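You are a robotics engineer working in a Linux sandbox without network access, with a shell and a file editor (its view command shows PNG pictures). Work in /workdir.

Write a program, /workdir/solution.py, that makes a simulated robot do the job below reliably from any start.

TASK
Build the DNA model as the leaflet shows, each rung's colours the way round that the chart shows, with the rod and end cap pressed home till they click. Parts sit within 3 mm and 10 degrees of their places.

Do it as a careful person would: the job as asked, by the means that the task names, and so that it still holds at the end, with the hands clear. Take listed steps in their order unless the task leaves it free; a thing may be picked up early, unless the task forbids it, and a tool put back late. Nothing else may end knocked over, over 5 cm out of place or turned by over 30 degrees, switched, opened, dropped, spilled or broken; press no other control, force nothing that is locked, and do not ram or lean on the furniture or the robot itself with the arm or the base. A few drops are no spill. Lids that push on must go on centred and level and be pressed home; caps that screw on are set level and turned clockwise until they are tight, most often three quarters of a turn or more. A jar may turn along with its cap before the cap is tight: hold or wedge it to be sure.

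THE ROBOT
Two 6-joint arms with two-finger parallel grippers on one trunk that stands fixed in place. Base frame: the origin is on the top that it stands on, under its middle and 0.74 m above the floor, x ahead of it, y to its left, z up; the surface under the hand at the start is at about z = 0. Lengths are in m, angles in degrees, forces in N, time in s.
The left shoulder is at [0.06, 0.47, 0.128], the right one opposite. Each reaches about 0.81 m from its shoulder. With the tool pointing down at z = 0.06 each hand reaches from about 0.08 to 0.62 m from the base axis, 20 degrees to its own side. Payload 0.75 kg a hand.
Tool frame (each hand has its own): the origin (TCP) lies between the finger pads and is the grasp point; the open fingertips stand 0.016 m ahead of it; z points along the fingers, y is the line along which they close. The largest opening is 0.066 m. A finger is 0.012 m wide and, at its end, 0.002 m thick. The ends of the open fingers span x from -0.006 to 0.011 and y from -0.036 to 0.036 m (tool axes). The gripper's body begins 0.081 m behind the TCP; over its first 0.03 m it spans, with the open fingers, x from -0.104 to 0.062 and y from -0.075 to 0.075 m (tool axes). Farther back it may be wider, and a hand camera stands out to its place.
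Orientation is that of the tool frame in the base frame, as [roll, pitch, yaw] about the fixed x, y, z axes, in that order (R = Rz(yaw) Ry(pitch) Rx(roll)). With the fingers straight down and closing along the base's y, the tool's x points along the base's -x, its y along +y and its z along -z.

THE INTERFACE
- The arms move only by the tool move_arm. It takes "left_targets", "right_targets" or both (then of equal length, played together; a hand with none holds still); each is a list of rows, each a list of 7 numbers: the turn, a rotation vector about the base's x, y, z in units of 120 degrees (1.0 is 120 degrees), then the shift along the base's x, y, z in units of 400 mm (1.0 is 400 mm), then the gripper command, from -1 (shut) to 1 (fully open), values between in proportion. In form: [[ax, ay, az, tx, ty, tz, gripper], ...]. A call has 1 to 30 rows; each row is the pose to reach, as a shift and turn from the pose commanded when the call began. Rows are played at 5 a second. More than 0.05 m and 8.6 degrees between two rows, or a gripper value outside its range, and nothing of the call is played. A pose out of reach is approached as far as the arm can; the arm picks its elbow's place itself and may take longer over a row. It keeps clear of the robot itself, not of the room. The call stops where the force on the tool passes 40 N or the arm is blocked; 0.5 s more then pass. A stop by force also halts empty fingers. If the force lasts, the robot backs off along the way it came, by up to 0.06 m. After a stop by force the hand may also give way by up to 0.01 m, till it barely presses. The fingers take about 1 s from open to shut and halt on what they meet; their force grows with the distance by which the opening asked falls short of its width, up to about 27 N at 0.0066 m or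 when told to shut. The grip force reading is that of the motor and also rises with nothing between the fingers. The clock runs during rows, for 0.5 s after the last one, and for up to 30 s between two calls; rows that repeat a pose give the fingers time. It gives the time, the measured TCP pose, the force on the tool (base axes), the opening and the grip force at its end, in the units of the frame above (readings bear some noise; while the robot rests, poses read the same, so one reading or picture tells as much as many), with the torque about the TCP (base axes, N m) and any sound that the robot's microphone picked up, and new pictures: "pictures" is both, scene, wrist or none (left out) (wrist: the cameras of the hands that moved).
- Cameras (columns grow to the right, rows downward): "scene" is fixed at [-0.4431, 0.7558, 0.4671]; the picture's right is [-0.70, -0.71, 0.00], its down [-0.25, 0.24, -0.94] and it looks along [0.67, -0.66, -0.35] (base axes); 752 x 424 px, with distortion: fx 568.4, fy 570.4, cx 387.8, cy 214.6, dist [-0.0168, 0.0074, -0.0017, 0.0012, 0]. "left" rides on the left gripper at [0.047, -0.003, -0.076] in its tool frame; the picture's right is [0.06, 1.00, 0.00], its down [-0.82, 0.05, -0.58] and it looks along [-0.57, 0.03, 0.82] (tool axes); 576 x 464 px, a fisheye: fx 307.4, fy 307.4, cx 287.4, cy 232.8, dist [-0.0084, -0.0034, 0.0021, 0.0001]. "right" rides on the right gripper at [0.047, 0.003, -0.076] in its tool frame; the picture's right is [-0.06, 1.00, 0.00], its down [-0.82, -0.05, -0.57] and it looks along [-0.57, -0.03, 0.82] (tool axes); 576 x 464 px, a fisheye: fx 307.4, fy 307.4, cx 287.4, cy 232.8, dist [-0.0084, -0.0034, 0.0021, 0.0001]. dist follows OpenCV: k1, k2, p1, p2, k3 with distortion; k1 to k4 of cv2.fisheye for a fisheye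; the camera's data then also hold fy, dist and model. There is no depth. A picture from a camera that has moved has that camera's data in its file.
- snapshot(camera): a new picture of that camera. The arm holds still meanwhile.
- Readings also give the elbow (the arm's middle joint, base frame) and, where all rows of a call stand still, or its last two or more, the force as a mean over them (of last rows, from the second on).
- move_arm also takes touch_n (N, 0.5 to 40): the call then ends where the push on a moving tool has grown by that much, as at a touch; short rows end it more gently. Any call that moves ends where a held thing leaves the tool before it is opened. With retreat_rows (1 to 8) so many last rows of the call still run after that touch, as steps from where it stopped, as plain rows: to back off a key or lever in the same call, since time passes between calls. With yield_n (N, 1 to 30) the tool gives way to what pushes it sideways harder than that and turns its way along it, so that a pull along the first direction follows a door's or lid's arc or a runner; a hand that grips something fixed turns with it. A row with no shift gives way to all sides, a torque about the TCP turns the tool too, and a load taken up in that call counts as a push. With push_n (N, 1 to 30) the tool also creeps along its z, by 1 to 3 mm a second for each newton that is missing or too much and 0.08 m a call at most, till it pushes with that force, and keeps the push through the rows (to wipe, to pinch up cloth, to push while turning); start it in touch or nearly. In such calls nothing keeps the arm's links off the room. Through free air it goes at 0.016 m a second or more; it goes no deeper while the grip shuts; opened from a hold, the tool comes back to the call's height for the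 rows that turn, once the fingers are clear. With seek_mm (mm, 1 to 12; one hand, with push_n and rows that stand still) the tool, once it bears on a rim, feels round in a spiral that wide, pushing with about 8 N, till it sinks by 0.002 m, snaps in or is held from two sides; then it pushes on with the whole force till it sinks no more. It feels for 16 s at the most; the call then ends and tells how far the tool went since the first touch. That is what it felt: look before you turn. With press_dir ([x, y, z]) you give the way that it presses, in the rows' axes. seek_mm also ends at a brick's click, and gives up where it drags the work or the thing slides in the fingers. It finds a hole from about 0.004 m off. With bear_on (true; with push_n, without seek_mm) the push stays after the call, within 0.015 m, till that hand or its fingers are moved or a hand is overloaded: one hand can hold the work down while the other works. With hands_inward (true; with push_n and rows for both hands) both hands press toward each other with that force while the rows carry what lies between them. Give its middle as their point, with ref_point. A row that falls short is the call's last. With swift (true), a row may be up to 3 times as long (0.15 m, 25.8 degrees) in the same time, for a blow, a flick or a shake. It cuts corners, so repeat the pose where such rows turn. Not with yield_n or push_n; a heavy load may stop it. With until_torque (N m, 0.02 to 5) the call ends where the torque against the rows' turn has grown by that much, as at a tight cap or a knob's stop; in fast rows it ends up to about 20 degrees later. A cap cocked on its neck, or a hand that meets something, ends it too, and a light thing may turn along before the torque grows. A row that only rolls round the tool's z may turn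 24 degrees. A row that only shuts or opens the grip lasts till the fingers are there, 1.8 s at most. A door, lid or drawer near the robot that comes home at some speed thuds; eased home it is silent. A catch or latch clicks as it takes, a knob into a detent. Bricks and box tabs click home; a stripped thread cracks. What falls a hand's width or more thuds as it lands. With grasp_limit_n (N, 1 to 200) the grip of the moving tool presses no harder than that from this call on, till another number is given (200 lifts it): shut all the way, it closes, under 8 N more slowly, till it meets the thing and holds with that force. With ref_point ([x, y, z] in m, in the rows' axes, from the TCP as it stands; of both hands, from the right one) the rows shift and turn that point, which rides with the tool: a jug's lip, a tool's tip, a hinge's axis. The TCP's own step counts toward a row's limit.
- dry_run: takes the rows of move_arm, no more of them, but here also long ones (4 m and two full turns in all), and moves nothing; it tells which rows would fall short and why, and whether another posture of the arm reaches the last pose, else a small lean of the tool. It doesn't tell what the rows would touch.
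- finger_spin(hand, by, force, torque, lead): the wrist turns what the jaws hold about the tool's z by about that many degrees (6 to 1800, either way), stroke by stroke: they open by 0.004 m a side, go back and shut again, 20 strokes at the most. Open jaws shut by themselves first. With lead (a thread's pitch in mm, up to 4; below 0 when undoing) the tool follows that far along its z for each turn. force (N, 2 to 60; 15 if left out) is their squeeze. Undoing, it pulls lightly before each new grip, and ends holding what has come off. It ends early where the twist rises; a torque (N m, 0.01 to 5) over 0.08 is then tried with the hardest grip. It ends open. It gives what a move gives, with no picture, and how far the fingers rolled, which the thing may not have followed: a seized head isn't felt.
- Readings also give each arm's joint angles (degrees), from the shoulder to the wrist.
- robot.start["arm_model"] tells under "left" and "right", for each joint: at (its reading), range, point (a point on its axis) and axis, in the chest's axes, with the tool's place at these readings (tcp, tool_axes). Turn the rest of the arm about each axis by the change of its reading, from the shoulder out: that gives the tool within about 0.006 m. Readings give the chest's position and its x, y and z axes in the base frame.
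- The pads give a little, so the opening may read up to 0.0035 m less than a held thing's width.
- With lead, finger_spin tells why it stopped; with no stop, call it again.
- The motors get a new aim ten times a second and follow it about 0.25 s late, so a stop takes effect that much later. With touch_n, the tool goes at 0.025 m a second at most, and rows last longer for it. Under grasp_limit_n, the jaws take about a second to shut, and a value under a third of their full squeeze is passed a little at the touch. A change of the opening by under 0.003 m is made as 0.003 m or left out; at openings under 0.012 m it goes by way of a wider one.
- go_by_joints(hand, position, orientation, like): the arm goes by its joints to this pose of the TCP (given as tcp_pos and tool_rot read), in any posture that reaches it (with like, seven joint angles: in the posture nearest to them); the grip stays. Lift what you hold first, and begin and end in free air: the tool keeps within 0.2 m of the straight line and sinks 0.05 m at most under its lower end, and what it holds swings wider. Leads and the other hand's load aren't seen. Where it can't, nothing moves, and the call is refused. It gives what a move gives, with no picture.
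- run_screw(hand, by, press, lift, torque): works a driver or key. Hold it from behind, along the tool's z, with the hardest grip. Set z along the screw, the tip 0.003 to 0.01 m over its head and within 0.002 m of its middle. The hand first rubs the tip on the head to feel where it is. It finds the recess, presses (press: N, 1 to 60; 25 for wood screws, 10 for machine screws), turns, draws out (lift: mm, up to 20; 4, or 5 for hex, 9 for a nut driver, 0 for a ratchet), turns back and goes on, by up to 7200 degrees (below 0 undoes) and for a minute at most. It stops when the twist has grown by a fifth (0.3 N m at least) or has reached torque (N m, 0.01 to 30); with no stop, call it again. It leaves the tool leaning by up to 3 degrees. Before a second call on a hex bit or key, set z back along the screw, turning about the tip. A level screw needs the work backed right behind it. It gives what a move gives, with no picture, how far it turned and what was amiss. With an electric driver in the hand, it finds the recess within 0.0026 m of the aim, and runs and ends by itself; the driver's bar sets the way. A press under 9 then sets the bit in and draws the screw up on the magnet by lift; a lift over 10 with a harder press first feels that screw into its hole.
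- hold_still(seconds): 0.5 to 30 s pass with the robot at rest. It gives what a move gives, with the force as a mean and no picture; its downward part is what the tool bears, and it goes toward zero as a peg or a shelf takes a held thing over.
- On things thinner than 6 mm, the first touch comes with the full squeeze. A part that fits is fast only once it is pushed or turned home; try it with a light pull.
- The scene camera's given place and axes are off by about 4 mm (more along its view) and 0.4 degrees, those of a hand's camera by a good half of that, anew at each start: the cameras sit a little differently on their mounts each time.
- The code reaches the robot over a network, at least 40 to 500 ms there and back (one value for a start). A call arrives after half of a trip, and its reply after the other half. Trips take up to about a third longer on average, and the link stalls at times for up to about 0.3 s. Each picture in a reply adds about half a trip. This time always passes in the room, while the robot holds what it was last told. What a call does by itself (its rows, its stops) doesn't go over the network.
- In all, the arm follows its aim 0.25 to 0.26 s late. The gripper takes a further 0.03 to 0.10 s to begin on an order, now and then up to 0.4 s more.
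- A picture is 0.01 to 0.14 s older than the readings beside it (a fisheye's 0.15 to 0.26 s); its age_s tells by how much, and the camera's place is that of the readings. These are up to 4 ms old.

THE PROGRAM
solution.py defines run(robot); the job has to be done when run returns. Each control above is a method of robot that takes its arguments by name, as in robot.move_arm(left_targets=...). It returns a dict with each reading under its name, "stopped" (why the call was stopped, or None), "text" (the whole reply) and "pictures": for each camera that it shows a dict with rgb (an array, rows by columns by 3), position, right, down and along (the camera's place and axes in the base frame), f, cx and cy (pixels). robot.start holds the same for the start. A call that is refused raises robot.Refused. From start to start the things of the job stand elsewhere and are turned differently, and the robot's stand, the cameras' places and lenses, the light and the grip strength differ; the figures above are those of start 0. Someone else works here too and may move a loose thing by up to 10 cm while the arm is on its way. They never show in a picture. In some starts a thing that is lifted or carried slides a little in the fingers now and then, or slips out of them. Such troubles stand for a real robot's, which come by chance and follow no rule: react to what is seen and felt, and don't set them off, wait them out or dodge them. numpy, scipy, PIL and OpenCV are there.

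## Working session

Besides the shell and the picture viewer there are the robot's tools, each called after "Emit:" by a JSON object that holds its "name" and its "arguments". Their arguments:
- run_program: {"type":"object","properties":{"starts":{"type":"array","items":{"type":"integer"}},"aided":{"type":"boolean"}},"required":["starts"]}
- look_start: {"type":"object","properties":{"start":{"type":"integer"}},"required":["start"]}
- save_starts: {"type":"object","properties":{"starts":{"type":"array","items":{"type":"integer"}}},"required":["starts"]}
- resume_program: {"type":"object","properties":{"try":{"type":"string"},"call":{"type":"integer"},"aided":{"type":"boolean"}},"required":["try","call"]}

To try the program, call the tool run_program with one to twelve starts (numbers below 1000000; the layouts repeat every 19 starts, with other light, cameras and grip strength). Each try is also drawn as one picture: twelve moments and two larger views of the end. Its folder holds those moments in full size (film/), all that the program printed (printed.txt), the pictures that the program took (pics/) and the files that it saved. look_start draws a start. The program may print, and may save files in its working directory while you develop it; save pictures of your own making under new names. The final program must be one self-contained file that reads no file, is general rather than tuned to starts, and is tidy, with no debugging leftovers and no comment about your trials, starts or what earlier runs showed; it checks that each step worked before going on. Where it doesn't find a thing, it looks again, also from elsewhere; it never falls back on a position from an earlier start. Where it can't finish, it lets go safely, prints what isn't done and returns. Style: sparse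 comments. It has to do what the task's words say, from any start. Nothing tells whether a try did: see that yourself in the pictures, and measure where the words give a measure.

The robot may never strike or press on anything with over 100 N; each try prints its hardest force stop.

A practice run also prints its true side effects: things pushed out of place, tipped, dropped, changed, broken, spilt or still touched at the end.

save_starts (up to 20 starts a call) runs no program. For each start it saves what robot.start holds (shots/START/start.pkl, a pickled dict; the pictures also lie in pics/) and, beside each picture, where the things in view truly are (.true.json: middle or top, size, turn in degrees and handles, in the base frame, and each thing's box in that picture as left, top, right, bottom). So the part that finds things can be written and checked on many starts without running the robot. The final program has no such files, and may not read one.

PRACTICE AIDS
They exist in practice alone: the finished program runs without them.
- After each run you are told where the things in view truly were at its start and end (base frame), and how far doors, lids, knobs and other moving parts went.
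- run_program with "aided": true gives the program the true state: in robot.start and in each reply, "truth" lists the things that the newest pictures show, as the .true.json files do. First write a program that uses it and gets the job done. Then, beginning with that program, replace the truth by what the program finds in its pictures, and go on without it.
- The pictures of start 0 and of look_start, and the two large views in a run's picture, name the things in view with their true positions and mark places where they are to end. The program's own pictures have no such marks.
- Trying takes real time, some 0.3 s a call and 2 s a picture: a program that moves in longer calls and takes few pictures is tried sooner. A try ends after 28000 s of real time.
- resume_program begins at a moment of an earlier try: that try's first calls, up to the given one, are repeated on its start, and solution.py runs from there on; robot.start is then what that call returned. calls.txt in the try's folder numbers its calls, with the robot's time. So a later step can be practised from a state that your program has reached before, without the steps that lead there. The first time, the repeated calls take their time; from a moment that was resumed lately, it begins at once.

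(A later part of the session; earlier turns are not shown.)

```bash
cd /workdir; ls dev; wc -l src/*.py; cat src/h_task.py
```

```text
arm1.py
around.py
ba0.py
ba1.py
base0.py
build.sh
cam.py
chk.py
coupl.py
e058.txt
e1.py
endchk.py
exp1.py
exp2.py
extra.py
final.sh
ins.py
kfit.py
kin.py
lay.py
mk.sh
ov.py
plchk.py
pr.py
probe.py
probe2.py
probe3.py
probe_drop.py
probe_giveup.py
probe_ins.py
probe_plate.py
probe_regrip.py
probe_slip.py
probe_slip2.py
probe_turn.py
ptilt.py
ptilt2.py
q.py
rec.py
shares.py
sol.py
st.py
sub.py
sv.py
t_aim.py
t_cal.py
t_dyn.py
t_dyn2.py
t_dyn3.py
t_face.py
t_fall.py
t_footaim.py
t_locate.py
t_plan.py
t_plate.py
t_rand.py
t_reach.py
t_settle.py
t_shape.py
t_spot.py
t_stuck.py
t_teeth.py
t_top.py
t_turn.py
t_twist.py
t_wall.py
tail.py
util.py
vis.py
  192 src/a_geom.py
  172 src/b_parts.py
  328 src/c_vision.py
  143 src/d_calib.py
  184 src/e_room.py
  180 src/f_arm.py
  290 src/g_plan.py
  496 src/h_task.py
 1985 total


# ---------------------------------------------------------------- the job

# Places of the left tool for looking round: x, y, z, heading, pitch, camera up. The right one's are mirrored.
PARK = (.3, .42, .32, 0, 90, False)
SURVEY = [(.4, .42, .32, 0, 90, False), (.4, .2, .31, 0, 90, False), (.26, .16, .31, 0, 95, False),
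          (.24, .42, .32, 0, 95, False), (.17, .25, .31, -20, 100, False), (.27, .07, .29, -70, 70, False),
          (.3, .04, .29, -100, 50, True), (.3, .04, .16, -100, 50, True), (.27, .06, .16, -25, 55, True),
          (.27, .06, .29, -25, 50, True)]
HOMEWARD = (.27, .12, .3, 0, 90, False)

STEPS = ([(kind, ON_FOOT[kind]) for kind in ('plate', 'rod', 'spacer')]
         + [(kind, turn(a * DEG) @ shift(z=FIRST_RUNG + k * RISE)) for k, (kind, a) in enumerate(CHART)]
         + [('cap', ON_FOOT['cap'])])

# How far a part may shift (mm) and turn (degrees) in the fingers.
IN_HAND = dict(red=(4, 1, 4, 1, 8, 4), yellow=(4, 1, 4, 1, 8, 4), spacer=(4, 1, 4, .5, 1, 1), cap=(4, 1, 4, .5, 1, 1),
               plate=(1, .2, .5, .2, 1, .2), rod=(2, 1, .5, 2, 8, 1))
ON_ROD = np.r_[1 * MM, 1 * MM, 4 * MM, 2 * DEG, 2 * DEG, 10 * DEG]
IN_SLOT = np.r_[2 * MM, 1 * MM, 4 * MM, 4 * DEG, 6 * DEG, 1 * DEG]
# How else a part may have come to sit on the model.
AMISS = dict.fromkeys(PAIRS, [turn(s * a * DEG) for a in (12, 24, 36, 54, 72, 90) for s in (1, -1)]) | dict(
    plate=[shift(z=4 * MM) @ pose(rx(a * DEG)) @ shift(z=-4 * MM) for a in (7, -7)]
    + [shift(s * 1.5 * MM, 0, 5 * MM) @ pose(ry(-s * 8.5 * DEG) @ rx(a * DEG)) for s in (1, -1) for a in (7, -7)])
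GUESSES = [np.zeros(3)] * 2 + [CIRCLE[6 * k % 16] * (1.2 + .15 * k) * MM for k in range(14)]
FINGERTIP = np.array([-2.7, 0, 16]) * MM
HOVER = 26 * MM
# Ways to feel for an opening. A plate with one end in its slot has to be slid lengthwise.
ROUNDS = [CIRCLE * radius * MM for radius in (1.5, 2.5, 3.5)]
STROKES = [np.linspace(0, (x * MM, 0, 0), 6) for x in (5, -5, 8, -8)]
FEELING = dict(rod=ROUNDS, plate=ROUNDS[:2] + STROKES[:2] + ROUNDS[2:] + STROKES[2:])


def station(arm, x, y, z, heading, pitch, camera_up):
    s = SIDES[arm.side]
    return hand(heading * s * DEG, pitch * DEG, (x, y * s, z), camera_up)


def mouth(kind, seat):
    """How far above its seat a part first meets the model, and how far above that it is clear of it."""
    return dict(plate=21 * MM, rod=30 * MM).get(kind, ROD_TOP) - seat[2, 3], HOVER + 18 * MM * (kind == 'rod')


class Job:
    def __init__(self, robot):
        self.robot, self.arms, self.room = robot, [Arm(robot, side) for side in SIDES], Room()
        self.lean, self.nudge, self.searches, self.unpressed = np.zeros(3), 0, 0, False
        self.aim = self.seat = self.placed = None

    @property
    def foot(self):
        return self.room.model[0]

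    def survey(self):
        """Looks over the table with both hands, calibrates them by what they see, and maps the things."""
        room, views = Room(), []
        for arm in self.arms:
            inward = .2 * (shoulder(arm.side) - arm.T[:3, 3])
            arm.glide(shift(*inward[:2], .32 - arm.T[2, 3]) @ arm.T, 30 * MM)
        for arm in self.arms:
            arm.swing(ik(arm.side, station(arm, *PARK)))
        for arm in self.arms:
            for place in SURVEY + [HOMEWARD, PARK]:
                arm.swing(ik(arm.side, station(arm, *place)))
                views += [arm.look()] if place in SURVEY else []
            find_mount(views[-len(SURVEY):][:5])
        room.things = calibrate_roughly(views)
        room.find_ground(views)
        for arm in self.arms:
            arm.wall = room.wall
        room.things = [t for t in room.things if room.table[cell(t.p)]]
        for kind in ('foot', 'holder'):
            room.locate(kind, views)
        calibrate_finely(views, room.things)
        for view in views:
            view.prepare()
            room.update(view)
        self.room = room

    def search(self):
        """Looks over the table again with the empty hands, each time from other places."""
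        room, views = self.room, []
        self.searches += 1
        aside = shift(*CIRCLE[5 * self.searches % 16] * .03 + (0, 0, .02))
        for arm in (arm for arm in self.arms if not arm.held):
            arm.width = OPEN
            for T in Space(room).usable(arm, [aside @ station(arm, *place) for place in SURVEY[:6]]):
                self.travel(arm, T)
                views.append(arm.look())
        room.locate('foot', views)
        if len(room.model) < 3:
            room.locate('holder', views)
        for view in views:
            room.update(view)
        print('  SEARCH', sorted((t.kind, *t.p[:2].round(2).tolist()) for t in room.of(*LOOSE))) #dbg

    def park(self, arm):
        place = station(arm, *PARK)
        if arm.held:
            places = [pose(rz(a) @ arm.T[:3, :3], place[:3, 3]) for a in np.arange(0, 360, 15) * DEG]
            places.sort(key=lambda T: span(ik(arm.side, T), arm.q))
            place = (Space(self.room, [arm.held]).usable(arm, places) + [place])[0]
        if norm((arm.T - place)[:3, 3]) > .03:
            self.follow(arm, place)

    def travel(self, arm, goal):
        for other in self.arms:
            if other is not arm:
                self.park(other)
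        self.follow(arm, goal)

    def follow(self, arm, goal):
        way = Space(self.room, [arm.held]).route(arm, goal)
        if span(arm.q, way[0]) > 1 * MM:
            arm.glide(fk(arm.side, way[0]), 25 * MM)
        for q in way[1:]:
            arm.swing(q)
        if span(way[-1], ik(arm.side, goal)) > 1 * MM:
            arm.glide(goal, 25 * MM)

    def examine(self, part):
        """Looks at a fallen part from several sides to find how it rests."""
        def twins():
            return [t for t in self.room.of(part.kind) if t is not part and norm(t.middle - part.middle) < 25 * MM]

        space, views = Space(self.room), []
        poses = [hand(heading * DEG, pitch * DEG, part.middle) @ shift(z=-back * MM)
                 for pitch, back in ((112, 75), (50, 75), (90, 140)) for heading in (0, 180, 90, 270)]
        arm = max(self.arms, key=lambda arm: len(space.usable(arm, poses)))
        arm.width = OPEN
        for T in space.usable(arm, poses)[:4]:
            with suppress(Trouble):
                self.travel(arm, T)
                views.append(arm.look())
                self.room.update(views[-1])
                show(views[-1], part, 0, 0, part.T) #dbg
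            part = next((t for t in [part] + twins() if t in self.room.things and t.fallen), None)
            if not part:
                return
        self.room.things, part.fallen = [t for t in self.room.things if t not in twins()], False
        if not settle(views, part, self.room.things):
            self.room.things.remove(part)

    def inspect(self, arm, part, grip):
        """Looks at a part from close by. Tells whether it lies as the plan assumed."""
        room, assumed = self.room, part.T
        arm.width = OPEN
        self.travel(arm, part.T @ grip.T @ BACK)
        view, known = arm.look(), set(room.things)
        room.update(view)
        if any(not thing.fallen for thing in known ^ set(room.things)):
            if len(room.things) < len(known):
                self.search()
            return False
        if not room.confirm(view, part):
            raise Trouble('it is not where it was')
        if part.kind == 'spacer' and tilt(part.T) < 50 * DEG and not find_teeth(view, part, room.things):
            raise Trouble('its teeth do not show')
        far, turned = apart(assumed, part.T)
        return far < 15 * MM and turned < 8 * DEG and arm.reaches(part.T @ grip.T)

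    @staticmethod
    def close_on(arm, part, grip):
        tool = part.T @ grip.T
        arm.width, arm.pinch = grip.gape, grip
        for _ in range(3):
            free = arm.creep(tool, tool[:3, 2], (16, 9, 4, 0))
            if not free or apart(arm.T, tool)[0] < 2.5 * MM:
                break
        if free:
            arm.grip(0)
        print('   opening', arm.opening, (untwist(inv(grip.T) @ inv(part.T) @ arm.T) / np.r_[[MM] * 3, [DEG] * 3]).round(1)) #dbg
        if not grip.fits(arm.opening):
            arm.let_go()
            arm.glide(tool @ BACK)
            raise Trouble('the grip missed')
        x, _, z, _, pivot, _ = untwist(inv(arm.T) @ tool)
        part.T = arm.T @ twist((x, 0, z, 0, pivot, 0)) @ inv(grip.T)
        arm.take(part)

    def pick(self, arm, part, grip):
        self.close_on(arm, part, grip)
        if part in self.room.stored:
            self.room.stored.remove(part)
            arm.glide(raised(arm.T, 45 * MM), 5 * MM)

    def lay(self, arm, place):
        part, tool = arm.held, place @ inv(arm.hold)
        self.travel(arm, raised(tool, 30 * MM))
        arm.creep(tool, DOWN, (14, 6, 0))
        arm.let_go()
        part.T, part.laid = on_table(part.T @ shift(*MIDDLE)), place[:3, 2]
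        part.fallen = tilt(place) > 1 * DEG or arm.pinch in TURNING.get(part.kind, ())
        arm.glide(arm.T @ BACK)

    def tool_at(self, arm, seat, height):
        """The tool's pose with its part at some height over the seat, following the rod's lean."""
        return shift(*self.lean * (seat[2, 3] + height) / ROD_TOP) @ raised(self.foot.T @ seat, height) @ inv(arm.hold)

    def see_model(self, view):
        put(self.room.model, on_table(self.foot.T))
        return self.room.refit(view, self.room.model, STANDING, .3)

    def take_aim(self, arm, over):
        """Looks from behind and beside a pose over the model, and finds the foot or the rod's top. Gives the view."""
        room, back, aside = self.room, -unit(over[:3, 0] * (1, 1, 0)), over[:3, 1]
        if aside @ (self.foot.p - over[:3, 3]) < -.02:
            aside = -aside
        poses = [shift(*b * back + a * aside) @ over for b in (.04, .018) for a in (.028, -.028)]
        cargo = [arm.held] if arm.held else []
        for T in Space(room, cargo).usable(arm, poses)[:2]:
            self.travel(arm, T)
            view = arm.look()
            lean = find_top(view, self.foot.p + (0, 0, ROD_TOP), cargo) if len(room.model) > 2 else None
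            self.lean = np.zeros(3) if lean is None else lean
            if lean is not None or self.see_model(view):
                return view
        raise Trouble('the model is not where it was')

    def see_hold(self, arm, view):
        """Finds the part in the fingers. Tells whether it is still held well enough to be fitted."""
        part = arm.held
        frame = pose(part.T[:3, :3] @ rz(np.arctan2(*arm.pinch.T[1::-1, 1]) - np.pi / 2), move(arm.T, PINCH))
        spread = np.repeat((MM, DEG), 3) * IN_HAND[part.kind]
        seen = self.room.refit(view, [part], spread, reaches=(12, 8, 5, 3, 2), frame=frame)
        arm.take(part)
        slid = untwist(inv(arm.hold @ arm.pinch.T @ shift(*PINCH)) @ shift(*PINCH))
        print('   HOLD', part.kind, seen, (slid / np.r_[[MM] * 3, [DEG] * 3]).round(1)) #dbg
        return part.kind not in LOOSE or seen and norm(slid[:3]) < 5.5 * MM and abs(slid[4]) < 8 * DEG

    @staticmethod
    def sink(arm, target, slack, ways=()):
        """Lowers a part to a pose, sliding it about in one way after another if it catches. Tells whether it got there."""
        arm.glide(target, 2.5 * MM, free=False)
        for way in ways:
            if (arm.T - target)[2, 3] > slack:
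                print('   stir' if len(way) > 6 else '   stroke', ((arm.T - target)[:3, 3] / MM).round(1)) #dbg
                arm.stir(target, way @ rz(yaw(arm.held.T)).T)
        print('   SINK', arm.held.kind, ((arm.T - target)[:3, 3] / MM).round(1)) #dbg
        return (arm.T - target)[2, 3] < slack

    def plug(self, arm, seat, rim, late):
        """Sinks the plate or rod into its opening, and looks that it is not beside it. Tells whether it is in.
        Late in a search it need only be central, as it may have slid down in the fingers."""
        kind = arm.held.kind
        sunk = all(self.sink(arm, raised(rim, -depth), depth / 2, FEELING[kind]) for depth in (6 * MM, 11 * MM))
        if arm.clicked or not (sunk or late):
            return arm.clicked
        view = arm.look()
        self.see_model(view)
        self.see_hold(arm, view)
        x, y, z = move(inv(self.foot.T @ seat), arm.held.p)
        print('   INSIDE', kind, (np.array([x, y, z]) / MM).round(1)) #dbg
        return np.hypot(x * (kind == 'rod') / 2, y) < (2 if sunk else .8) * MM

    def enter(self, arm, seat):
        """Sets a part on its opening, and lifts it off again to try anew, till it sinks in."""
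        kind = arm.held.kind
        top, hover = mouth(kind, seat)
        for k, guess in enumerate(GUESSES):
            firm = self.see_hold(arm, self.take_aim(arm, self.tool_at(arm, seat, top + hover)))
            rim = shift(*guess + self.nudge) @ self.tool_at(arm, seat, top)
            reached = kind not in LOOSE or arm.reaches(raised(rim, 12 * MM), self.tool_at(arm, seat, 0))
            if not reached:
                print('   BEYOND REACH') #dbg
                arm.shunned.append(ik(arm.side, self.aim[1]))
            if not (firm and reached):
                arm.pinch = copy(arm.pinch)
                return False
            stages = [z for z in (hover / MM - 3, 30, 21) if z < hover / MM - 2 and arm.reaches(raised(rim, z * MM))]
            if arm.creep(rim, DOWN, stages + [12, 7, 3.5]) and (
                    self.sink(arm, raised(rim, -9 * MM), 4.5 * MM) if kind in LOOSE else self.plug(arm, seat, rim, k > 3)):
                return True
            if arm.clicked:
                return True
            arm.glide(raised(arm.T, hover + 5 * MM), 8 * MM)
        raise Trouble('it does not go in')

    def lower(self, arm, seat):
        """Brings a part down to its seat, and presses it home if it is one that clicks."""
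        kind, height = arm.held.kind, (arm.held.T - self.foot.T @ seat)[2, 3]
        for left in np.linspace(height, 8 * MM, int(height / .07) + 2)[1:] if height > 14 * MM else ():
            if arm.glide(self.tool_at(arm, seat, left), 6 * MM)[2] < -12 * MM:
                return
        self.sink(arm, self.tool_at(arm, seat, -2 * MM), 4.5 * MM, STROKES if kind == 'plate' else ())
        if kind in CLICKING and not arm.clicked:
            arm.press(PINCH, 24, (10 if kind == 'rod' else 3) * MM)

    def release(self, arm, seat):
        self.placed = arm, arm.held, seat
        with suppress(Trouble):
            self.lower(arm, seat)
        arm.let_go()
        arm.glide(arm.T @ BACK)

    def see_seat(self, view, part, due):
        """Finds a part that has been let go on the model. Tells whether it is there."""
        others, trials = [t for t in self.room.things if t is not part], []
        for way in [UPRIGHT] + AMISS.get(part.kind, []):
            part.T = due @ way
            share = fit([view], [part], others, IN_SLOT if part.kind == 'plate' else ON_ROD)[0]
            trials.append((view.mismatch(others + [part], due[:3, 3], .06), part.T))
            show(view, part, share, 0, due) #dbg
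            if share > .6 and part.kind in PAIRS:
                break
        mismatch, part.T = min(trials, key=lambda trial: trial[0])
        print('   THERE', part.kind, round(mismatch, 3), round(view.mismatch(others, due[:3, 3], .06), 3)) #dbg
        return mismatch < view.mismatch(others, due[:3, 3], .06)

    def change_grip(self, part, seat):
        """Chooses a grip with which a part on the model can be turned into its seat. Tells whether there is one."""
        space, poses = Space(self.room, [part] + self.room.model[2:3]), (part.T, self.foot.T @ seat)
        way = join(*(space.options(self.arms, part.kind, T, FITTING[part.kind], 10 * MM) for T in poses))
        if way:
            _, arm, arm.pinch, _, place = way
            self.placed = arm, part, pose(rz(yaw(inv(self.foot.T) @ place)), seat[:3, 3])
        print('   REGRIP', way and (way[0] / DEG, arm.side, arm.pinch.name)) #dbg
        return way is not None

    def look_on(self, arm, part, due):
        """Looks at a part that was let go; at the plate from a side, as one of its ends may have stayed up."""
        sides = [due @ hand(heading * DEG, pitch * DEG, (0, 0, 17 * MM), pitch < 60) @ shift(z=-75 * MM)
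                 for pitch in (70, 45, 85) for heading in (90, 70, 110, 270, 250, 290) if part.kind == 'plate']
        stand = (Space(self.room).usable(arm, sides) if sides else []) + [due @ arm.pinch.T @ BACK]
        if sides or apart(arm.T, stand[0])[0] > .03:
            self.travel(arm, stand[0])
        return arm.look()

    def verify(self, arm, part, seat):
        """Accepts the part that was let go on the model if it is in its seat, and else takes it again."""
        room, view = self.room, self.look_on(arm, part, self.foot.T @ seat)
        if not self.see_model(view):
            raise Trouble('the model is not where it was')
        due = self.foot.T @ seat
        if not self.see_seat(view, part, due) and not (part.kind in CLICKING and arm.clicked):
            self.placed = None
            room.things.remove(part)
            raise Trouble('it is not on the model')
        if part.kind == 'spacer':
            find_teeth(view, part, room.things)
        off = untwist(inv(due) @ part.T)
        print('   CHECK', part.kind, (off / np.r_[[MM] * 3, [DEG] * 3]).round(1), arm.clicked) #dbg
        down = abs(off[2]) < 2.4 * MM and np.abs(off[4:]).max() < 15 * DEG
        sits = part.kind in CLICKING or down and np.abs(off[4:]).max() < 8 * DEG
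        if part.kind == 'plate':
            sits = down and abs(off[4]) < 3.5 * DEG and norm(off[:2]) < 2.4 * MM
        exact = sits and (part.kind not in PAIRS or abs(off[5]) < 5 * DEG)
        reached = arm.reaches(part.T @ arm.pinch.T, part.T @ arm.pinch.T @ BACK)
        if not exact and not reached and self.change_grip(part, seat):
            return
        if exact or sits and not reached:
            part.T, self.placed = due, None
            self.unpressed = part.kind in CLICKING and not arm.clicked
            room.model.append(part)
            return
        if not reached:
            raise Trouble('it sits askew and out of reach')
        if part.kind == 'plate':
            self.travel(arm, part.T @ arm.pinch.T @ BACK)
            self.close_on(arm, part, arm.pinch)
            self.placed, self.nudge = None, self.nudge + due[:3, 0] * off[4] * 8 * MM
            return arm.glide(raised(arm.T, HOVER), 5 * MM)
        arm.glide(part.T @ arm.pinch.T @ BACK)
        self.close_on(arm, part, arm.pinch)
        if not down:
            with suppress(Trouble):
                arm.glide(raised(arm.T, 3 * MM))
                arm.glide(self.tool_at(arm, seat, 7 * MM))
        self.release(arm, seat)

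    def push_home(self, part):
        """Presses on a part's top with the shut fingers till it clicks."""
        space, top = Space(self.room), move(part.T, (0, 0, part.shape[-1][1][2]))
        ways = [(arm, hand(heading * DEG, pitch * DEG, top) @ shift(*-FINGERTIP))
                for arm in self.arms for heading in range(0, 360, 15) for pitch in (85, 70, 55)]
        arm, T = max(ways, key=lambda way: space.ease(way[0], raised(way[1], 5 * MM), 0, HOVER) - way[1][2, 2] * 5 * DEG)
        arm.width, arm.clicked = 0, False
        for _ in range(3):
            if part.kind == 'rod':
                self.take_aim(arm, raised(T, HOVER))
            else:
                self.travel(arm, raised(T, HOVER))
            arm.creep(shift(*self.lean) @ T, DOWN, (HOVER / MM - 3, 13, 8, 4, 1))
            arm.press(FINGERTIP, 33, 9 * MM)
            arm.glide(raised(arm.T, HOVER + 5 * MM), 8 * MM)
            if arm.clicked:
                self.unpressed = False
                return
        raise Trouble('it does not click')

    def advance(self, kind, seat):
        """Makes the next move towards a step."""
        if not self.room.things:
            self.survey()
        if not self.room.model:
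            raise Trouble('the foot is not in sight')
        if self.unpressed:
            return self.push_home(self.room.model[-1])
        if self.placed:
            return self.verify(*self.placed)
        for part in self.room.of(*LOOSE):
            if part.fallen and part in self.room.things and not any(arm.held for arm in self.arms):
                self.examine(part)
        part, arm, grip, part.T, place, last = plan(self.room, self.arms, kind, self.foot.T @ seat, sum(mouth(kind, seat)))
        print('  move', kind, arm.side, grip.name, part.p.round(3), place[:3, 3].round(3), last) #dbg
        if not arm.held:
            self.aim = arm, part.T @ grip.T
            if not self.inspect(arm, part, grip):
                return
            self.pick(arm, part, grip)
        self.aim = arm, place @ grip.T
        if not last:
            return self.lay(arm, place)
        self.seat, arm.clicked = pose(rz(yaw(inv(self.foot.T) @ place)), seat[:3, 3]), False
        if self.enter(arm, self.seat):
            self.release(arm, self.seat)

    def recover(self):
        """After a failed move: shuns its posture, feels what the hands still hold, and looks round."""
        if self.aim:
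            arm, T = self.aim
            arm.shunned.append(ik(arm.side, T))
        self.aim, stored, reply = None, self.room.stored, self.robot.hold_still(seconds=1)
        for arm in self.arms:
            arm.note(reply)
            if arm.held and not arm.pinch.fits(arm.opening):
                print('  LOST', arm.held.kind, arm.held.p.round(3), arm.opening) #dbg
                part, arm.held = arm.held, None
                if self.seat is not None and norm(part.p[:2] - (self.foot.T @ self.seat)[:2, 3]) < 15 * MM:
                    self.placed, part.T = (arm, part, self.seat), self.foot.T @ self.seat
                elif part.kind in IN_HOLDER and norm((part.T - stored[0].T @ IN_HOLDER[part.kind])[:2, 3]) < 30 * MM:
                    part.T = stored[0].T @ IN_HOLDER[part.kind]
                    stored.append(part)
                else:
                    self.room.things.remove(part)
        if self.room.things:
            self.search()
        for part in self.room.about():
            part.fallen |= part.askew

    def step(self, kind, seat):
        count, trouble, self.seat, self.nudge = max(len(self.room.model), 1), None, None, 0
        for _ in range(32):
            try:
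                if trouble:
                    self.recover()
                trouble = None
                self.advance(kind, seat)
            except FAILURES as error:
                trouble = error
                print('  TROUBLE', kind, error) #dbg
                note_trouble(kind, error) #dbg
            if len(self.room.model) > count and not self.unpressed:
                for arm in self.arms:
                    arm.shunned = []
                return
        raise trouble or Trouble('it does not stay in place')

    def withdraw(self):
        """Lays down what the hands still hold, and takes them clear."""
        for arm in self.arms:
            with suppress(*FAILURES):
                if arm.held and not self.placed:
                    way = set_down(self.room, Space(self.room, [arm.held]), arm.held, in_hand(arm))
                    if way:
                        self.lay(arm, way[-1])
            with suppress(*FAILURES):
                if arm.held:
                    height = move(arm.held.T, points_of(arm.held.kind))[:, 2].min()
                    arm.creep(raised(arm.T, -height), DOWN, np.arange(height / MM, 0, -5))
            with suppress(*FAILURES):
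                if arm.held:
                    arm.let_go()
                    arm.glide(arm.T @ BACK)
        for arm in self.arms:
            with suppress(*FAILURES):
                self.park(arm)

    def build(self):
        if not self.room.things: self.survey() #dbg
        for k, (kind, seat) in enumerate(STEPS):
            if k < len(self.room.model) - 1: continue #dbg
            checkpoint(self) #dbg
            try:
                self.step(kind, seat)
            except FAILURES as error:
                left = [f'{kind} rung' if kind in PAIRS else kind for kind, _ in STEPS[k:]]
                print(f'Stopped at the {left[0]}: {error}. Not fitted: {", ".join(left)}.')
                break
        self.withdraw()
        checkpoint(self) #dbg


def run(robot):
    Job(robot).build()
```

```bash
cd /workdir; cat src/f_arm.py; cat src/b_parts.py; cat dev/probe_ins.py; cat dev/mk.sh; cat dev/pr.py
```

```text
# ---------------------------------------------------------------- the arms

OPEN = 66 * MM
STIFFNESS = np.array([110, 240, 240, 50, 50, 20])


def slack(side, q):
    """How far friction lets each joint trail its command."""
    return np.array([.27, .2 + .085 * abs(gravity(side, q)[1]), .33, .13, .1, .2]) * DEG


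def borne(side, q):
    """The commanded pose that holds the joints at q against their own weight."""
    return fk(side, q - np.array([0, .17, .17, .45, .45, 0]) * DEG * gravity(side, q))


def leverage(side, q, point):
    """How fast a point of the tool rises with each joint."""
    places, axes, T = chain(side, q)
    return np.cross(axes, move(T, point) - places)[:, 2]


def span(a, b):
    """Roughly how far the hand goes between two postures."""
    return norm((a - b) * (.5, .5, .4, .15, .2, .1))


def steps(side, a, b, length, angle):
    """Joint angles from a to b, no step longer than given."""
    poses = [fk(side, q) for q in np.linspace(a, b, 7)]
    far, turned = np.max([apart(A, B) for A, B in zip(poses, poses[1:])], 0) * 6
    count = max(far / length, turned / angle, np.abs(b - a).max() / angle / 1.3)
    return list(np.linspace(a, b, int(count) + 2)[1:])


class Arm:
    """Moves one arm in true coordinates, leading each joint by what its friction holds back."""

    def __init__(self, robot, side):
        self.robot, self.side = robot, side
        mount = inv(self.tool_reading(robot.start)) @ picture_pose(robot.start['pictures'][side])
        self.geometry = Geometry(side, mount)
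        self.lead, self.width, self.clicked = np.zeros(6), OPEN, False
        self.held = self.hold = self.pinch = None
        self.shunned, self.wall = [], -1
        self.note(robot.start)

    def tool_reading(self, reply):
        R = Rotation.from_euler('xyz', reply[self.side + '_tool_rot'], degrees=True).as_matrix()
        return pose(R, reply[self.side + '_tcp_pos'])

    def note(self, reply):
        self.reading, self.opening = ik(self.side, self.tool_reading(reply)), reply[self.side + '_grip_width']
        self.clicked |= any(sound in str(reply.get('heard')) for sound in ('snap', 'click'))
        self.force = reply[self.side + '_wrist_force'] #dbg
        if self.held:
            self.held.T = self.T @ self.hold

    @property
    def q(self):
        return self.geometry.true(self.reading)

    @property
    def T(self):
        return fk(self.side, self.q)

    def clearance(self, q):
        """How much nearer the hand may come to the arm's base, or the upper arm to the wall."""
        crank = shoulder(self.side) + rz(q[0]) @ ry(q[1]) @ (UPPER_ARM * (0, 0, 1))
        return min(from_base(q), crank[1] - self.wall - 50 * MM)

    def leeway(self, q):
        """The room that is left in the joints, as an angle."""
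        reading = q - self.geometry.x[:6]
        return min(np.minimum(reading - Q_LOW, Q_HIGH - reading).min(), 8 * self.clearance(q))

    def reaches(self, *poses):
        return all(self.leeway(ik(self.side, T)) > -2 * DEG for T in poses)

    def command(self, aims, rest=1):
        """Plays joint aims. The lead that is left is kept whole, as the hand may bear on something."""
        last, path = self.reading + self.lead, []
        for aim in aims:
            path += steps(self.side, path[-1] if path else last, aim, 48 * MM, 8.3 * DEG)
        path += path[-1:] * rest
        while path:
            rows, base = [], borne(self.side, last)
            for last in path[:30]:
                C = borne(self.side, last)
                rows.append([*untwist(C @ inv(base))[3:] / (120 * DEG), *(C - base)[:3, 3] / .4, self.width / OPEN * 2 - 1])
            path = path[30:]
            try:
                reply = self.robot.move_arm(**{self.side + '_targets': np.array(rows).tolist()})
            except self.robot.Refused as error:
                raise Trouble(error) from error
            self.note(reply)
            self.lead = last - self.reading
            short = any('out of reach' in key for key in reply) and span(last, self.reading) > 12 * MM
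            if reply['stopped'] or short:
                print(reply['text']) #dbg
                self.lead = np.zeros(6)
                raise Trouble(reply['stopped'] or 'a pose is out of reach')

    def play(self, qs, rest=1, free=True):
        lead, last, aims, before = self.lead, self.reading, [], self.reading
        path = np.unwrap([before, *map(self.geometry.read, qs)], axis=0)[1:]
        if np.abs(path).max() > 177 * DEG:
            raise Trouble('the wrist is at its end')
        for q in path:
            going, most = np.abs(q - last) > .08 * DEG, slack(self.side, q)
            lead, last = np.where(going, np.sign(q - last) * most, np.clip(lead, -most, most)), np.where(going, q, last)
            aims.append(q + lead)
        self.command(aims, rest)
        if free:
            moved = (self.reading - before) * np.sign(lead) > .25 * DEG
            self.lead = np.clip(np.where(moved, .6 * lead + .4 * self.lead, self.lead), -most, most)

    def swing(self, q, pace=40 * MM):
        self.play(steps(self.side, self.q, q, pace, 3.3 * pace))

    def glide(self, T, pace=15 * MM, free=True):
        """Moves the tool along a straight line. Gives what is left of the way."""
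        start = self.T
        far, turned = apart(start, T)
        count = int(max(far / pace, turned / (3.3 * pace))) + 1
        self.play([ik(self.side, between(start, T, (k + 1) / count)) for k in range(count)], free=free)
        print('   glide', self.side, round(far / MM), ((T - self.T)[:3, 3] / MM).round(1), round(apart(T, self.T)[1] / DEG, 2), np.round(self.force, 1), (self.lead / DEG).round(2)) #dbg
        return (T - self.T)[:3, 3]

    def creep(self, T, way, stages=(11, 7, 3.5, 0)):
        """Comes to a pose in short steps along one way, so that the joints keep turning the same way round.
        Tells whether the way was free."""
        rests = (self.glide(shift(*-way * left * MM) @ T) @ way for left in stages)
        return all(rest < 6.5 * MM or k == 0 for k, rest in enumerate(rests))

    def stir(self, T, offsets):
        """Slides the held part about, above a pose that it can't reach. A soft arm that is told to go straight down
        also pushes sideways, so each joint is led by what it yields under an upright load."""
        rest, lever = (self.T - T)[2, 3], leverage(self.side, self.q, self.hold[:3, 3])
        lead = min(rest, 5 * MM) * lever / STIFFNESS / (lever ** 2 / STIFFNESS).sum()
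        self.play([ik(self.side, shift(*p) @ raised(T, rest)) - lead for p in offsets], free=False)

    def press(self, point, limit, give):
        """Pushes straight down with a point of the tool, ever harder, till a click or till it has sunk too far."""
        start, trim = self.T, np.zeros(6)
        for force in np.arange(3, limit + 1, 3):
            sunk = move(start, point)[2] - move(self.T, point)[2]
            if sunk > give:
                break
            q = self.q + wrap(ik(self.side, shift(z=-sunk) @ start) - self.q)
            torque = -force * leverage(self.side, q, point)
            trim += .7 * (q - self.q)
            friction = np.clip(2 * torque, -1, 1) * slack(self.side, q)
            self.command([self.geometry.read(q) + trim + friction + torque / STIFFNESS])
            print('   press', force, ((move(self.T, point) - move(start, point)) / MM).round(1), (untwist(self.T @ inv(start))[3:] / DEG).round(1), np.round(self.force, 1), 'lead', (self.lead / DEG).round(2), 'tq', torque.round(1), self.clicked) #dbg
            if self.clicked:
                break
        self.command([self.reading])

    def grip(self, width):
        self.width = width
        self.command([self.reading + self.lead], rest=2)

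    def take(self, thing):
        self.held, self.hold = thing, inv(self.T) @ thing.T

    def let_go(self):
        """Stops pushing first, so that the hand stays where it is as the fingers open."""
        self.held = None
        self.command([self.reading])
        self.grip(self.pinch.gape)

    def look(self):
        view = View(self.robot.snapshot(camera=self.side)['pictures'][self.side], self.geometry, self.opening)
        self.lead, self.reading = self.lead + self.reading - view.q, view.q
        if self.held:
            self.held.T = self.T @ self.hold
        return view


# ---------------------------------------------------------------- the parts

# The chart, lowest rung first: its kind, and where its red or yellow end points on the foot.
CHART = [('red', 0), ('red', 216), ('yellow', 72), ('yellow', 288), ('yellow', 324), ('red', 180),
         ('yellow', 216), ('red', 72), ('red', 108), ('yellow', 144), ('yellow', 0), ('red', 36)]
PAIRS = {'red': 'green', 'yellow': 'blue'}
LOOSE = dict(red=6, yellow=6, spacer=1, cap=1)

# Colours relative to the table's.
TINT = dict(red=(.88, .24, .25), green=(.22, .58, .33), blue=(.22, .36, .95), yellow=(1.08, .87, .15),
            hub=(.62, .64, .78), hole=(.1, .1, .12), white=(1.1, 1.1, 1.2), dark=(.26, .27, .32),
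            foot=(.32, .46, .63), orange=(1.1, .5, .18), steel=(.75, .77, .9), wood=(.85, .62, .42),
            slab=(.6, .43, .28), brass=(.9, .72, .3), card=(1.1, 1.1, 1.25), shade=(.17, .18, .21), bore=(.33, .12, .04))


def solids(*items):
    """Boxes (two corners), upright cylinders (radius, bottom, top) and balls (centre, radius), given in mm."""
    return [(form, np.array(size) * MM, tint) for form, size, tint in items]


def rung_shape(kind):
    shape = solids(('cylinder', (14, 0, 16), 'hub'), ('cylinder', (5.3, -.01, 16.01), 'hole'))
    for s, tint in ((1, kind), (-1, PAIRS[kind])):
        lo, hi = sorted((s * 11, s * 44))
        shape += solids(('box', (lo, -8.8, 1, hi, 8.8, 13.3), tint), ('ball', (s * 50, 0, 8, 8), 'white'),
                        ('ball', (s * 47.55, s * 15.5, 16, 6.9), 'dark'))
    return shape


SHAPES = dict(
    red=rung_shape('red'), yellow=rung_shape('yellow'),
    foot=solids(('box', (-75.3, -55.3, 0, 75.3, 55.3, 8), 'foot'), ('cylinder', (30, 8, 17.6), 'foot'),
                ('cylinder', (14, 17.6, 28), 'foot'), ('cylinder', (4.5, 12, 28.01), 'hole'),
                ('box', (-39, -51.7, 8, 39, -41.5, 19.3), 'foot'), ('box', (-36, -48.8, 19.3, 36, -44.3, 19.31), 'hole')),
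    spacer=solids(('cylinder', (5.3, -.01, 16.01), 'hole'), ('cylinder', (14, 0, 16), 'dark')),
    cap=solids(('cylinder', (5, -.01, 12), 'bore'), ('cylinder', (11.9, 0, 18), 'orange'),
               ('cylinder', (11, 18, 20.3), 'orange'), ('cylinder', (8.8, 20.3, 21.9), 'orange')),
    holder=solids(('box', (-75, -30, 0, 75, 30, 5), 'slab'), ('box', (-70, -25, 5, 70, 25, 26.3), 'wood'),
                  ('box', (-65, -4, 26.3, 9, 4, 34), 'wood')),
    plate=solids(('box', (-35, -1.5, 0, 35, 1.5, 34), 'card')),
    rod=solids(('cylinder', (3.9, 1, 18), 'brass'), ('cylinder', (5, 18, 243), 'steel')))
TEETH = solids(*[('box', (s * 10 - h, -h, 16, s * 10 + h, h, top), tint) for s in (1, -1)
                 for h, top, tint in ((2.7, 18.2, 'shade'), (1.4, 20, 'dark'))])
TEETH_TURN, GROOVE = 126 * DEG, solids(('box', (-13.8, -2.5, 16, 13.8, 2.5, 16.02), 'shade'))
ROUND, CLICKING, SWAYING = ('spacer', 'cap', 'rod'), ('rod', 'cap'), ('plate', 'rod')
IN_HOLDER = dict(plate=shift(-28 * MM, 0, 26 * MM), rod=shift(45 * MM, 0, 8 * MM))
ON_FOOT = dict(plate=shift(0, -46.5 * MM, 11 * MM), rod=shift(z=12 * MM), spacer=turn(-36 * DEG) @ shift(z=30 * MM),
               cap=shift(z=243 * MM))
FIRST_RUNG, RISE, ROD_TOP = 46 * MM, 16 * MM, 255 * MM

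# The ways a loose part can rest. A rung that is let go while it leans on one end or edge settles upright.
MIDDLE, UPRIGHT = np.array([0, 0, 9 * MM]), np.eye(4)
LYING, OVERTURNED = (shift(z=13 * MM) @ pose(R) @ shift(*-MIDDLE) for R in (ry(np.pi / 2), rx(np.pi)))
ON_EDGE = [shift(z=15.3 * MM) @ pose(ry(s * 8.4 * DEG) @ rx(s * 87 * DEG)) @ shift(*-MIDDLE) for s in (1, -1)]
LEANING = ([shift(z=18 * MM) @ pose(rx(s * 42 * DEG)) @ shift(*-MIDDLE) for s in (1, -1)]
           + [shift(s * .05, 0, .008) @ pose(ry(s * 50 * DEG)) @ shift(-s * .05, 0, -.008) for s in (1, -1)])


class Thing:
    """A thing and its pose. Of a fallen one only the place is known, and perhaps which way its top was laid."""

    def __init__(self, kind, T):
        self.kind, self.T, self.shape = kind, T, SHAPES[kind]
        self.fallen, self.laid = False, np.zeros(3)

    @property
    def p(self):
        return self.T[:3, 3]

    @property
    def middle(self):
        return move(self.T, MIDDLE)

    @property
    def askew(self):
        return tilt(self.T) > 3 * DEG or self.p[2] > 4 * MM

    def move_to(self, T):
        """Takes a new pose, in which a round part keeps its spin to the nearest 15 degrees."""
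        spin = round(yaw(inv(T) @ self.T) / (15 * DEG)) * 15 * DEG
        self.T = T @ turn(spin) if self.kind in ROUND else T

    def marks(self):
        """Rings of points within a loose part, each with its colour."""
        ends = [(self.kind, 28), (PAIRS[self.kind], -28)] if self.kind in PAIRS else [(self.shape[-1][2], 0)]
        return [(tint, move(self.T, (x * MM, 0, 2 * MM) + MIDDLE) + 6 * MM * CIRCLE) for tint, x in ends]

    def overlaps(self, other):
        """Whether both claim the same patch of colour."""
        gaps = (norm(P[0] - Q[0]) for (_, P), (_, Q) in zip(self.marks(), other.marks()))
        return other.kind == self.kind and min(gaps) < 16 * MM


def hit(form, size, eye, rays, up):
    """Distance along each ray to a solid, and how much the face that it meets is lit from above."""
    with np.errstate(all='ignore'):
        if form == 'ball':
            w = eye - size[:3]
            b = rays @ w
            near = -b - np.sqrt(b * b - w @ w + size[3] ** 2)
            return np.where(near > 0, near, np.inf), np.full(len(rays), .6)
        facing = -np.sign(rays) * up
        if form == 'box':
            a, b = (size[:3] - eye) / rays, (size[3:] - eye) / rays
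            enter = np.minimum(a, b)
            near, far, lit = enter.max(1), np.maximum(a, b).min(1), facing[range(len(rays)), enter.argmax(1)]
        else:
            A, B = (rays[:, :2] ** 2).sum(1), rays[:, :2] @ eye[:2]
            root = np.sqrt(B * B - A * (eye[:2] @ eye[:2] - size[0] ** 2))
            a, b = (size[1] - eye[2]) / rays[:, 2], (size[2] - eye[2]) / rays[:, 2]
            near = np.maximum((-B - root) / A, np.minimum(a, b))
            far = np.minimum((-B + root) / A, np.maximum(a, b))
            lit = np.where(near == np.minimum(a, b), facing[:, 2], (eye + near[:, None] * rays)[:, :2] @ up[:2] / size[0])
        return np.where((near <= far) & (near > 0), near, np.inf), np.maximum(lit, 0)


def cast(things, eye, rays):
    """Depth and expected colour along rays from one point."""
    depth, colour = np.full(len(rays), np.inf), np.ones((len(rays), 3))
    for thing in things:
        w = thing.p - eye
        some = np.flatnonzero(w @ w - (rays @ w) ** 2 < (.25 if thing.kind == 'rod' else .1) ** 2)
        if not len(some):
            continue
        own_eye, own_rays = -w @ thing.T[:3, :3], rays[some] @ thing.T[:3, :3]
        for form, size, tint in thing.shape:
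            t, lit = hit(form, size, own_eye, own_rays, thing.T[2, :3])
            front = t < depth[some]
            depth[some[front]] = t[front]
            colour[some[front]] = np.array(TINT[tint]) * (1 if thing.kind == 'cap' else .6 + .4 * lit[front, None])
    return depth, colour


def outline(shape, eye):
    """Points on the edges of a shape as seen from the eye, with their directions."""
    points, ways = [], []
    X, Y, Z = np.eye(3)

    def line(a, b, upright=False):
        length = norm(b - a) / MM
        n = int(np.clip(length / 2.5, 3, 90 if upright else 36)) if length > 1 else 0
        points.append(a + (b - a) * ((np.arange(n) + 1) / (n + 1))[:, None])
        ways.append(np.tile(unit(b - a), (n, 1)))

    def ring(centre, u, v, radius, n):
        a = np.arange(n)[:, None] * 2 * np.pi / n
        points.append(centre + radius * (u * np.cos(a) + v * np.sin(a)))
        ways.append(v * np.cos(a) - u * np.sin(a))

    for form, size, tint in shape:
        if tint == 'white':
            continue
        if form == 'ball':
            w = eye - size[:3]
            k, u = size[3] ** 2 / (w @ w), unit(np.cross(w, (.1, .2, 1)))
            ring(size[:3] + k * w, u, unit(np.cross(w, u)), size[3] * np.sqrt(1 - k), 20)
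        elif form == 'cylinder':
            for z in size[1:]:
                ring(z * Z, X, Y, size[0], 20 if size[0] < 8 * MM else 36)
            for s in (1, -1):
                a = np.arctan2(eye[1], eye[0]) + s * np.arccos(min(1, size[0] / norm(eye[:2])))
                p = size[0] * (X * np.cos(a) + Y * np.sin(a))
                line(p + size[1] * Z, p + size[2] * Z, True)
        else:
            corners = size.reshape(2, 3)
            for i, j, k in np.ndindex(3, 2, 2):
                a = corners[np.roll((0, j, k), i), range(3)]
                if tint != 'hole' or a[2] == size[5]:
                    line(a, a + np.eye(3)[i] * (size[i + 3] - size[i]))
    return np.vstack(points), np.vstack(ways)
_enter = Job.enter
def _enter2(self, arm, seat):
    rs = np.random.RandomState(int(abs(self.foot.p[0]) * 1e6))
    for k in range(7):
        n0 = _J['robot'].n
        self.nudge = np.r_[rs.uniform(-2.5, 2.5, 2), 0] * MM * (k < 6)
        if not _enter(self, arm, seat): return False
        if k == 6: return True
        if arm.held.kind == 'plate':
            self.lower(arm, seat)
        arm.look()
        print('PROBE', arm.held.kind, arm.pinch.name, _J['robot'].n - n0, _tower())
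        if arm.clicked: return True
        arm.glide(raised(arm.T, 45 * MM), 5 * MM)
Job.enter = _enter2
#!/bin/bash
# usage: mk.sh STOP [RESUME_FILE] ; builds the development solution
cd /workdir; dev/build.sh
{ cat dev/sol.py dev/tail.py; [ -f dev/extra.py ] && cat dev/extra.py; echo "STOP, RESUME, STATES = ${1:-99}, '${2:+/workdir/runs/$2}', True"; } > solution.py
python -c "import ast;ast.parse(open('/workdir/solution.py').read())"
import glob,re,sys
for f in sorted(glob.glob('/workdir/runs/%s_start*/log.txt'%sys.argv[1])):
    L=open(f).read().split('\n'); s=''; name=''
    for l in L:
        l=l.strip()
        if l.startswith('STEP 2'): break
        if l.startswith('move '): s+=' <%s %s> '%(l.split()[1],re.search(r'\(.*?\)\)',l)[0].replace(' ',''))
        elif l.startswith('stir'): s+='s'
        elif l.startswith('stroke'): s+='_'
        elif l.startswith('SINK'): s+='%d '%round(float(l.split('[')[1].strip(']').split()[2]))
        elif l.startswith('INSIDE'): s+='I'+l[l.index('['):].replace('  ',' ').replace('[ ','[')+' '
        elif l.startswith('PROBE'):
            m=re.findall(r'(?:nam|cen):z(\d+),a\d+,t(\d+),d(\d+)',l); s+='=>%s\n      '%(','.join(m[-1]) if m else '?')
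        elif l.startswith('EARLY'): s+='EARLY '
        elif l.startswith('TROUBLE'): s+='TROUBLE '
        elif l.startswith('CHECK'): s+='CHECK'+l[l.index('['):]+'\n      '
        elif l.startswith('HOLD') and 'False' in l: s+='?'
    print(f.split('/')[-2],s.rstrip())
```

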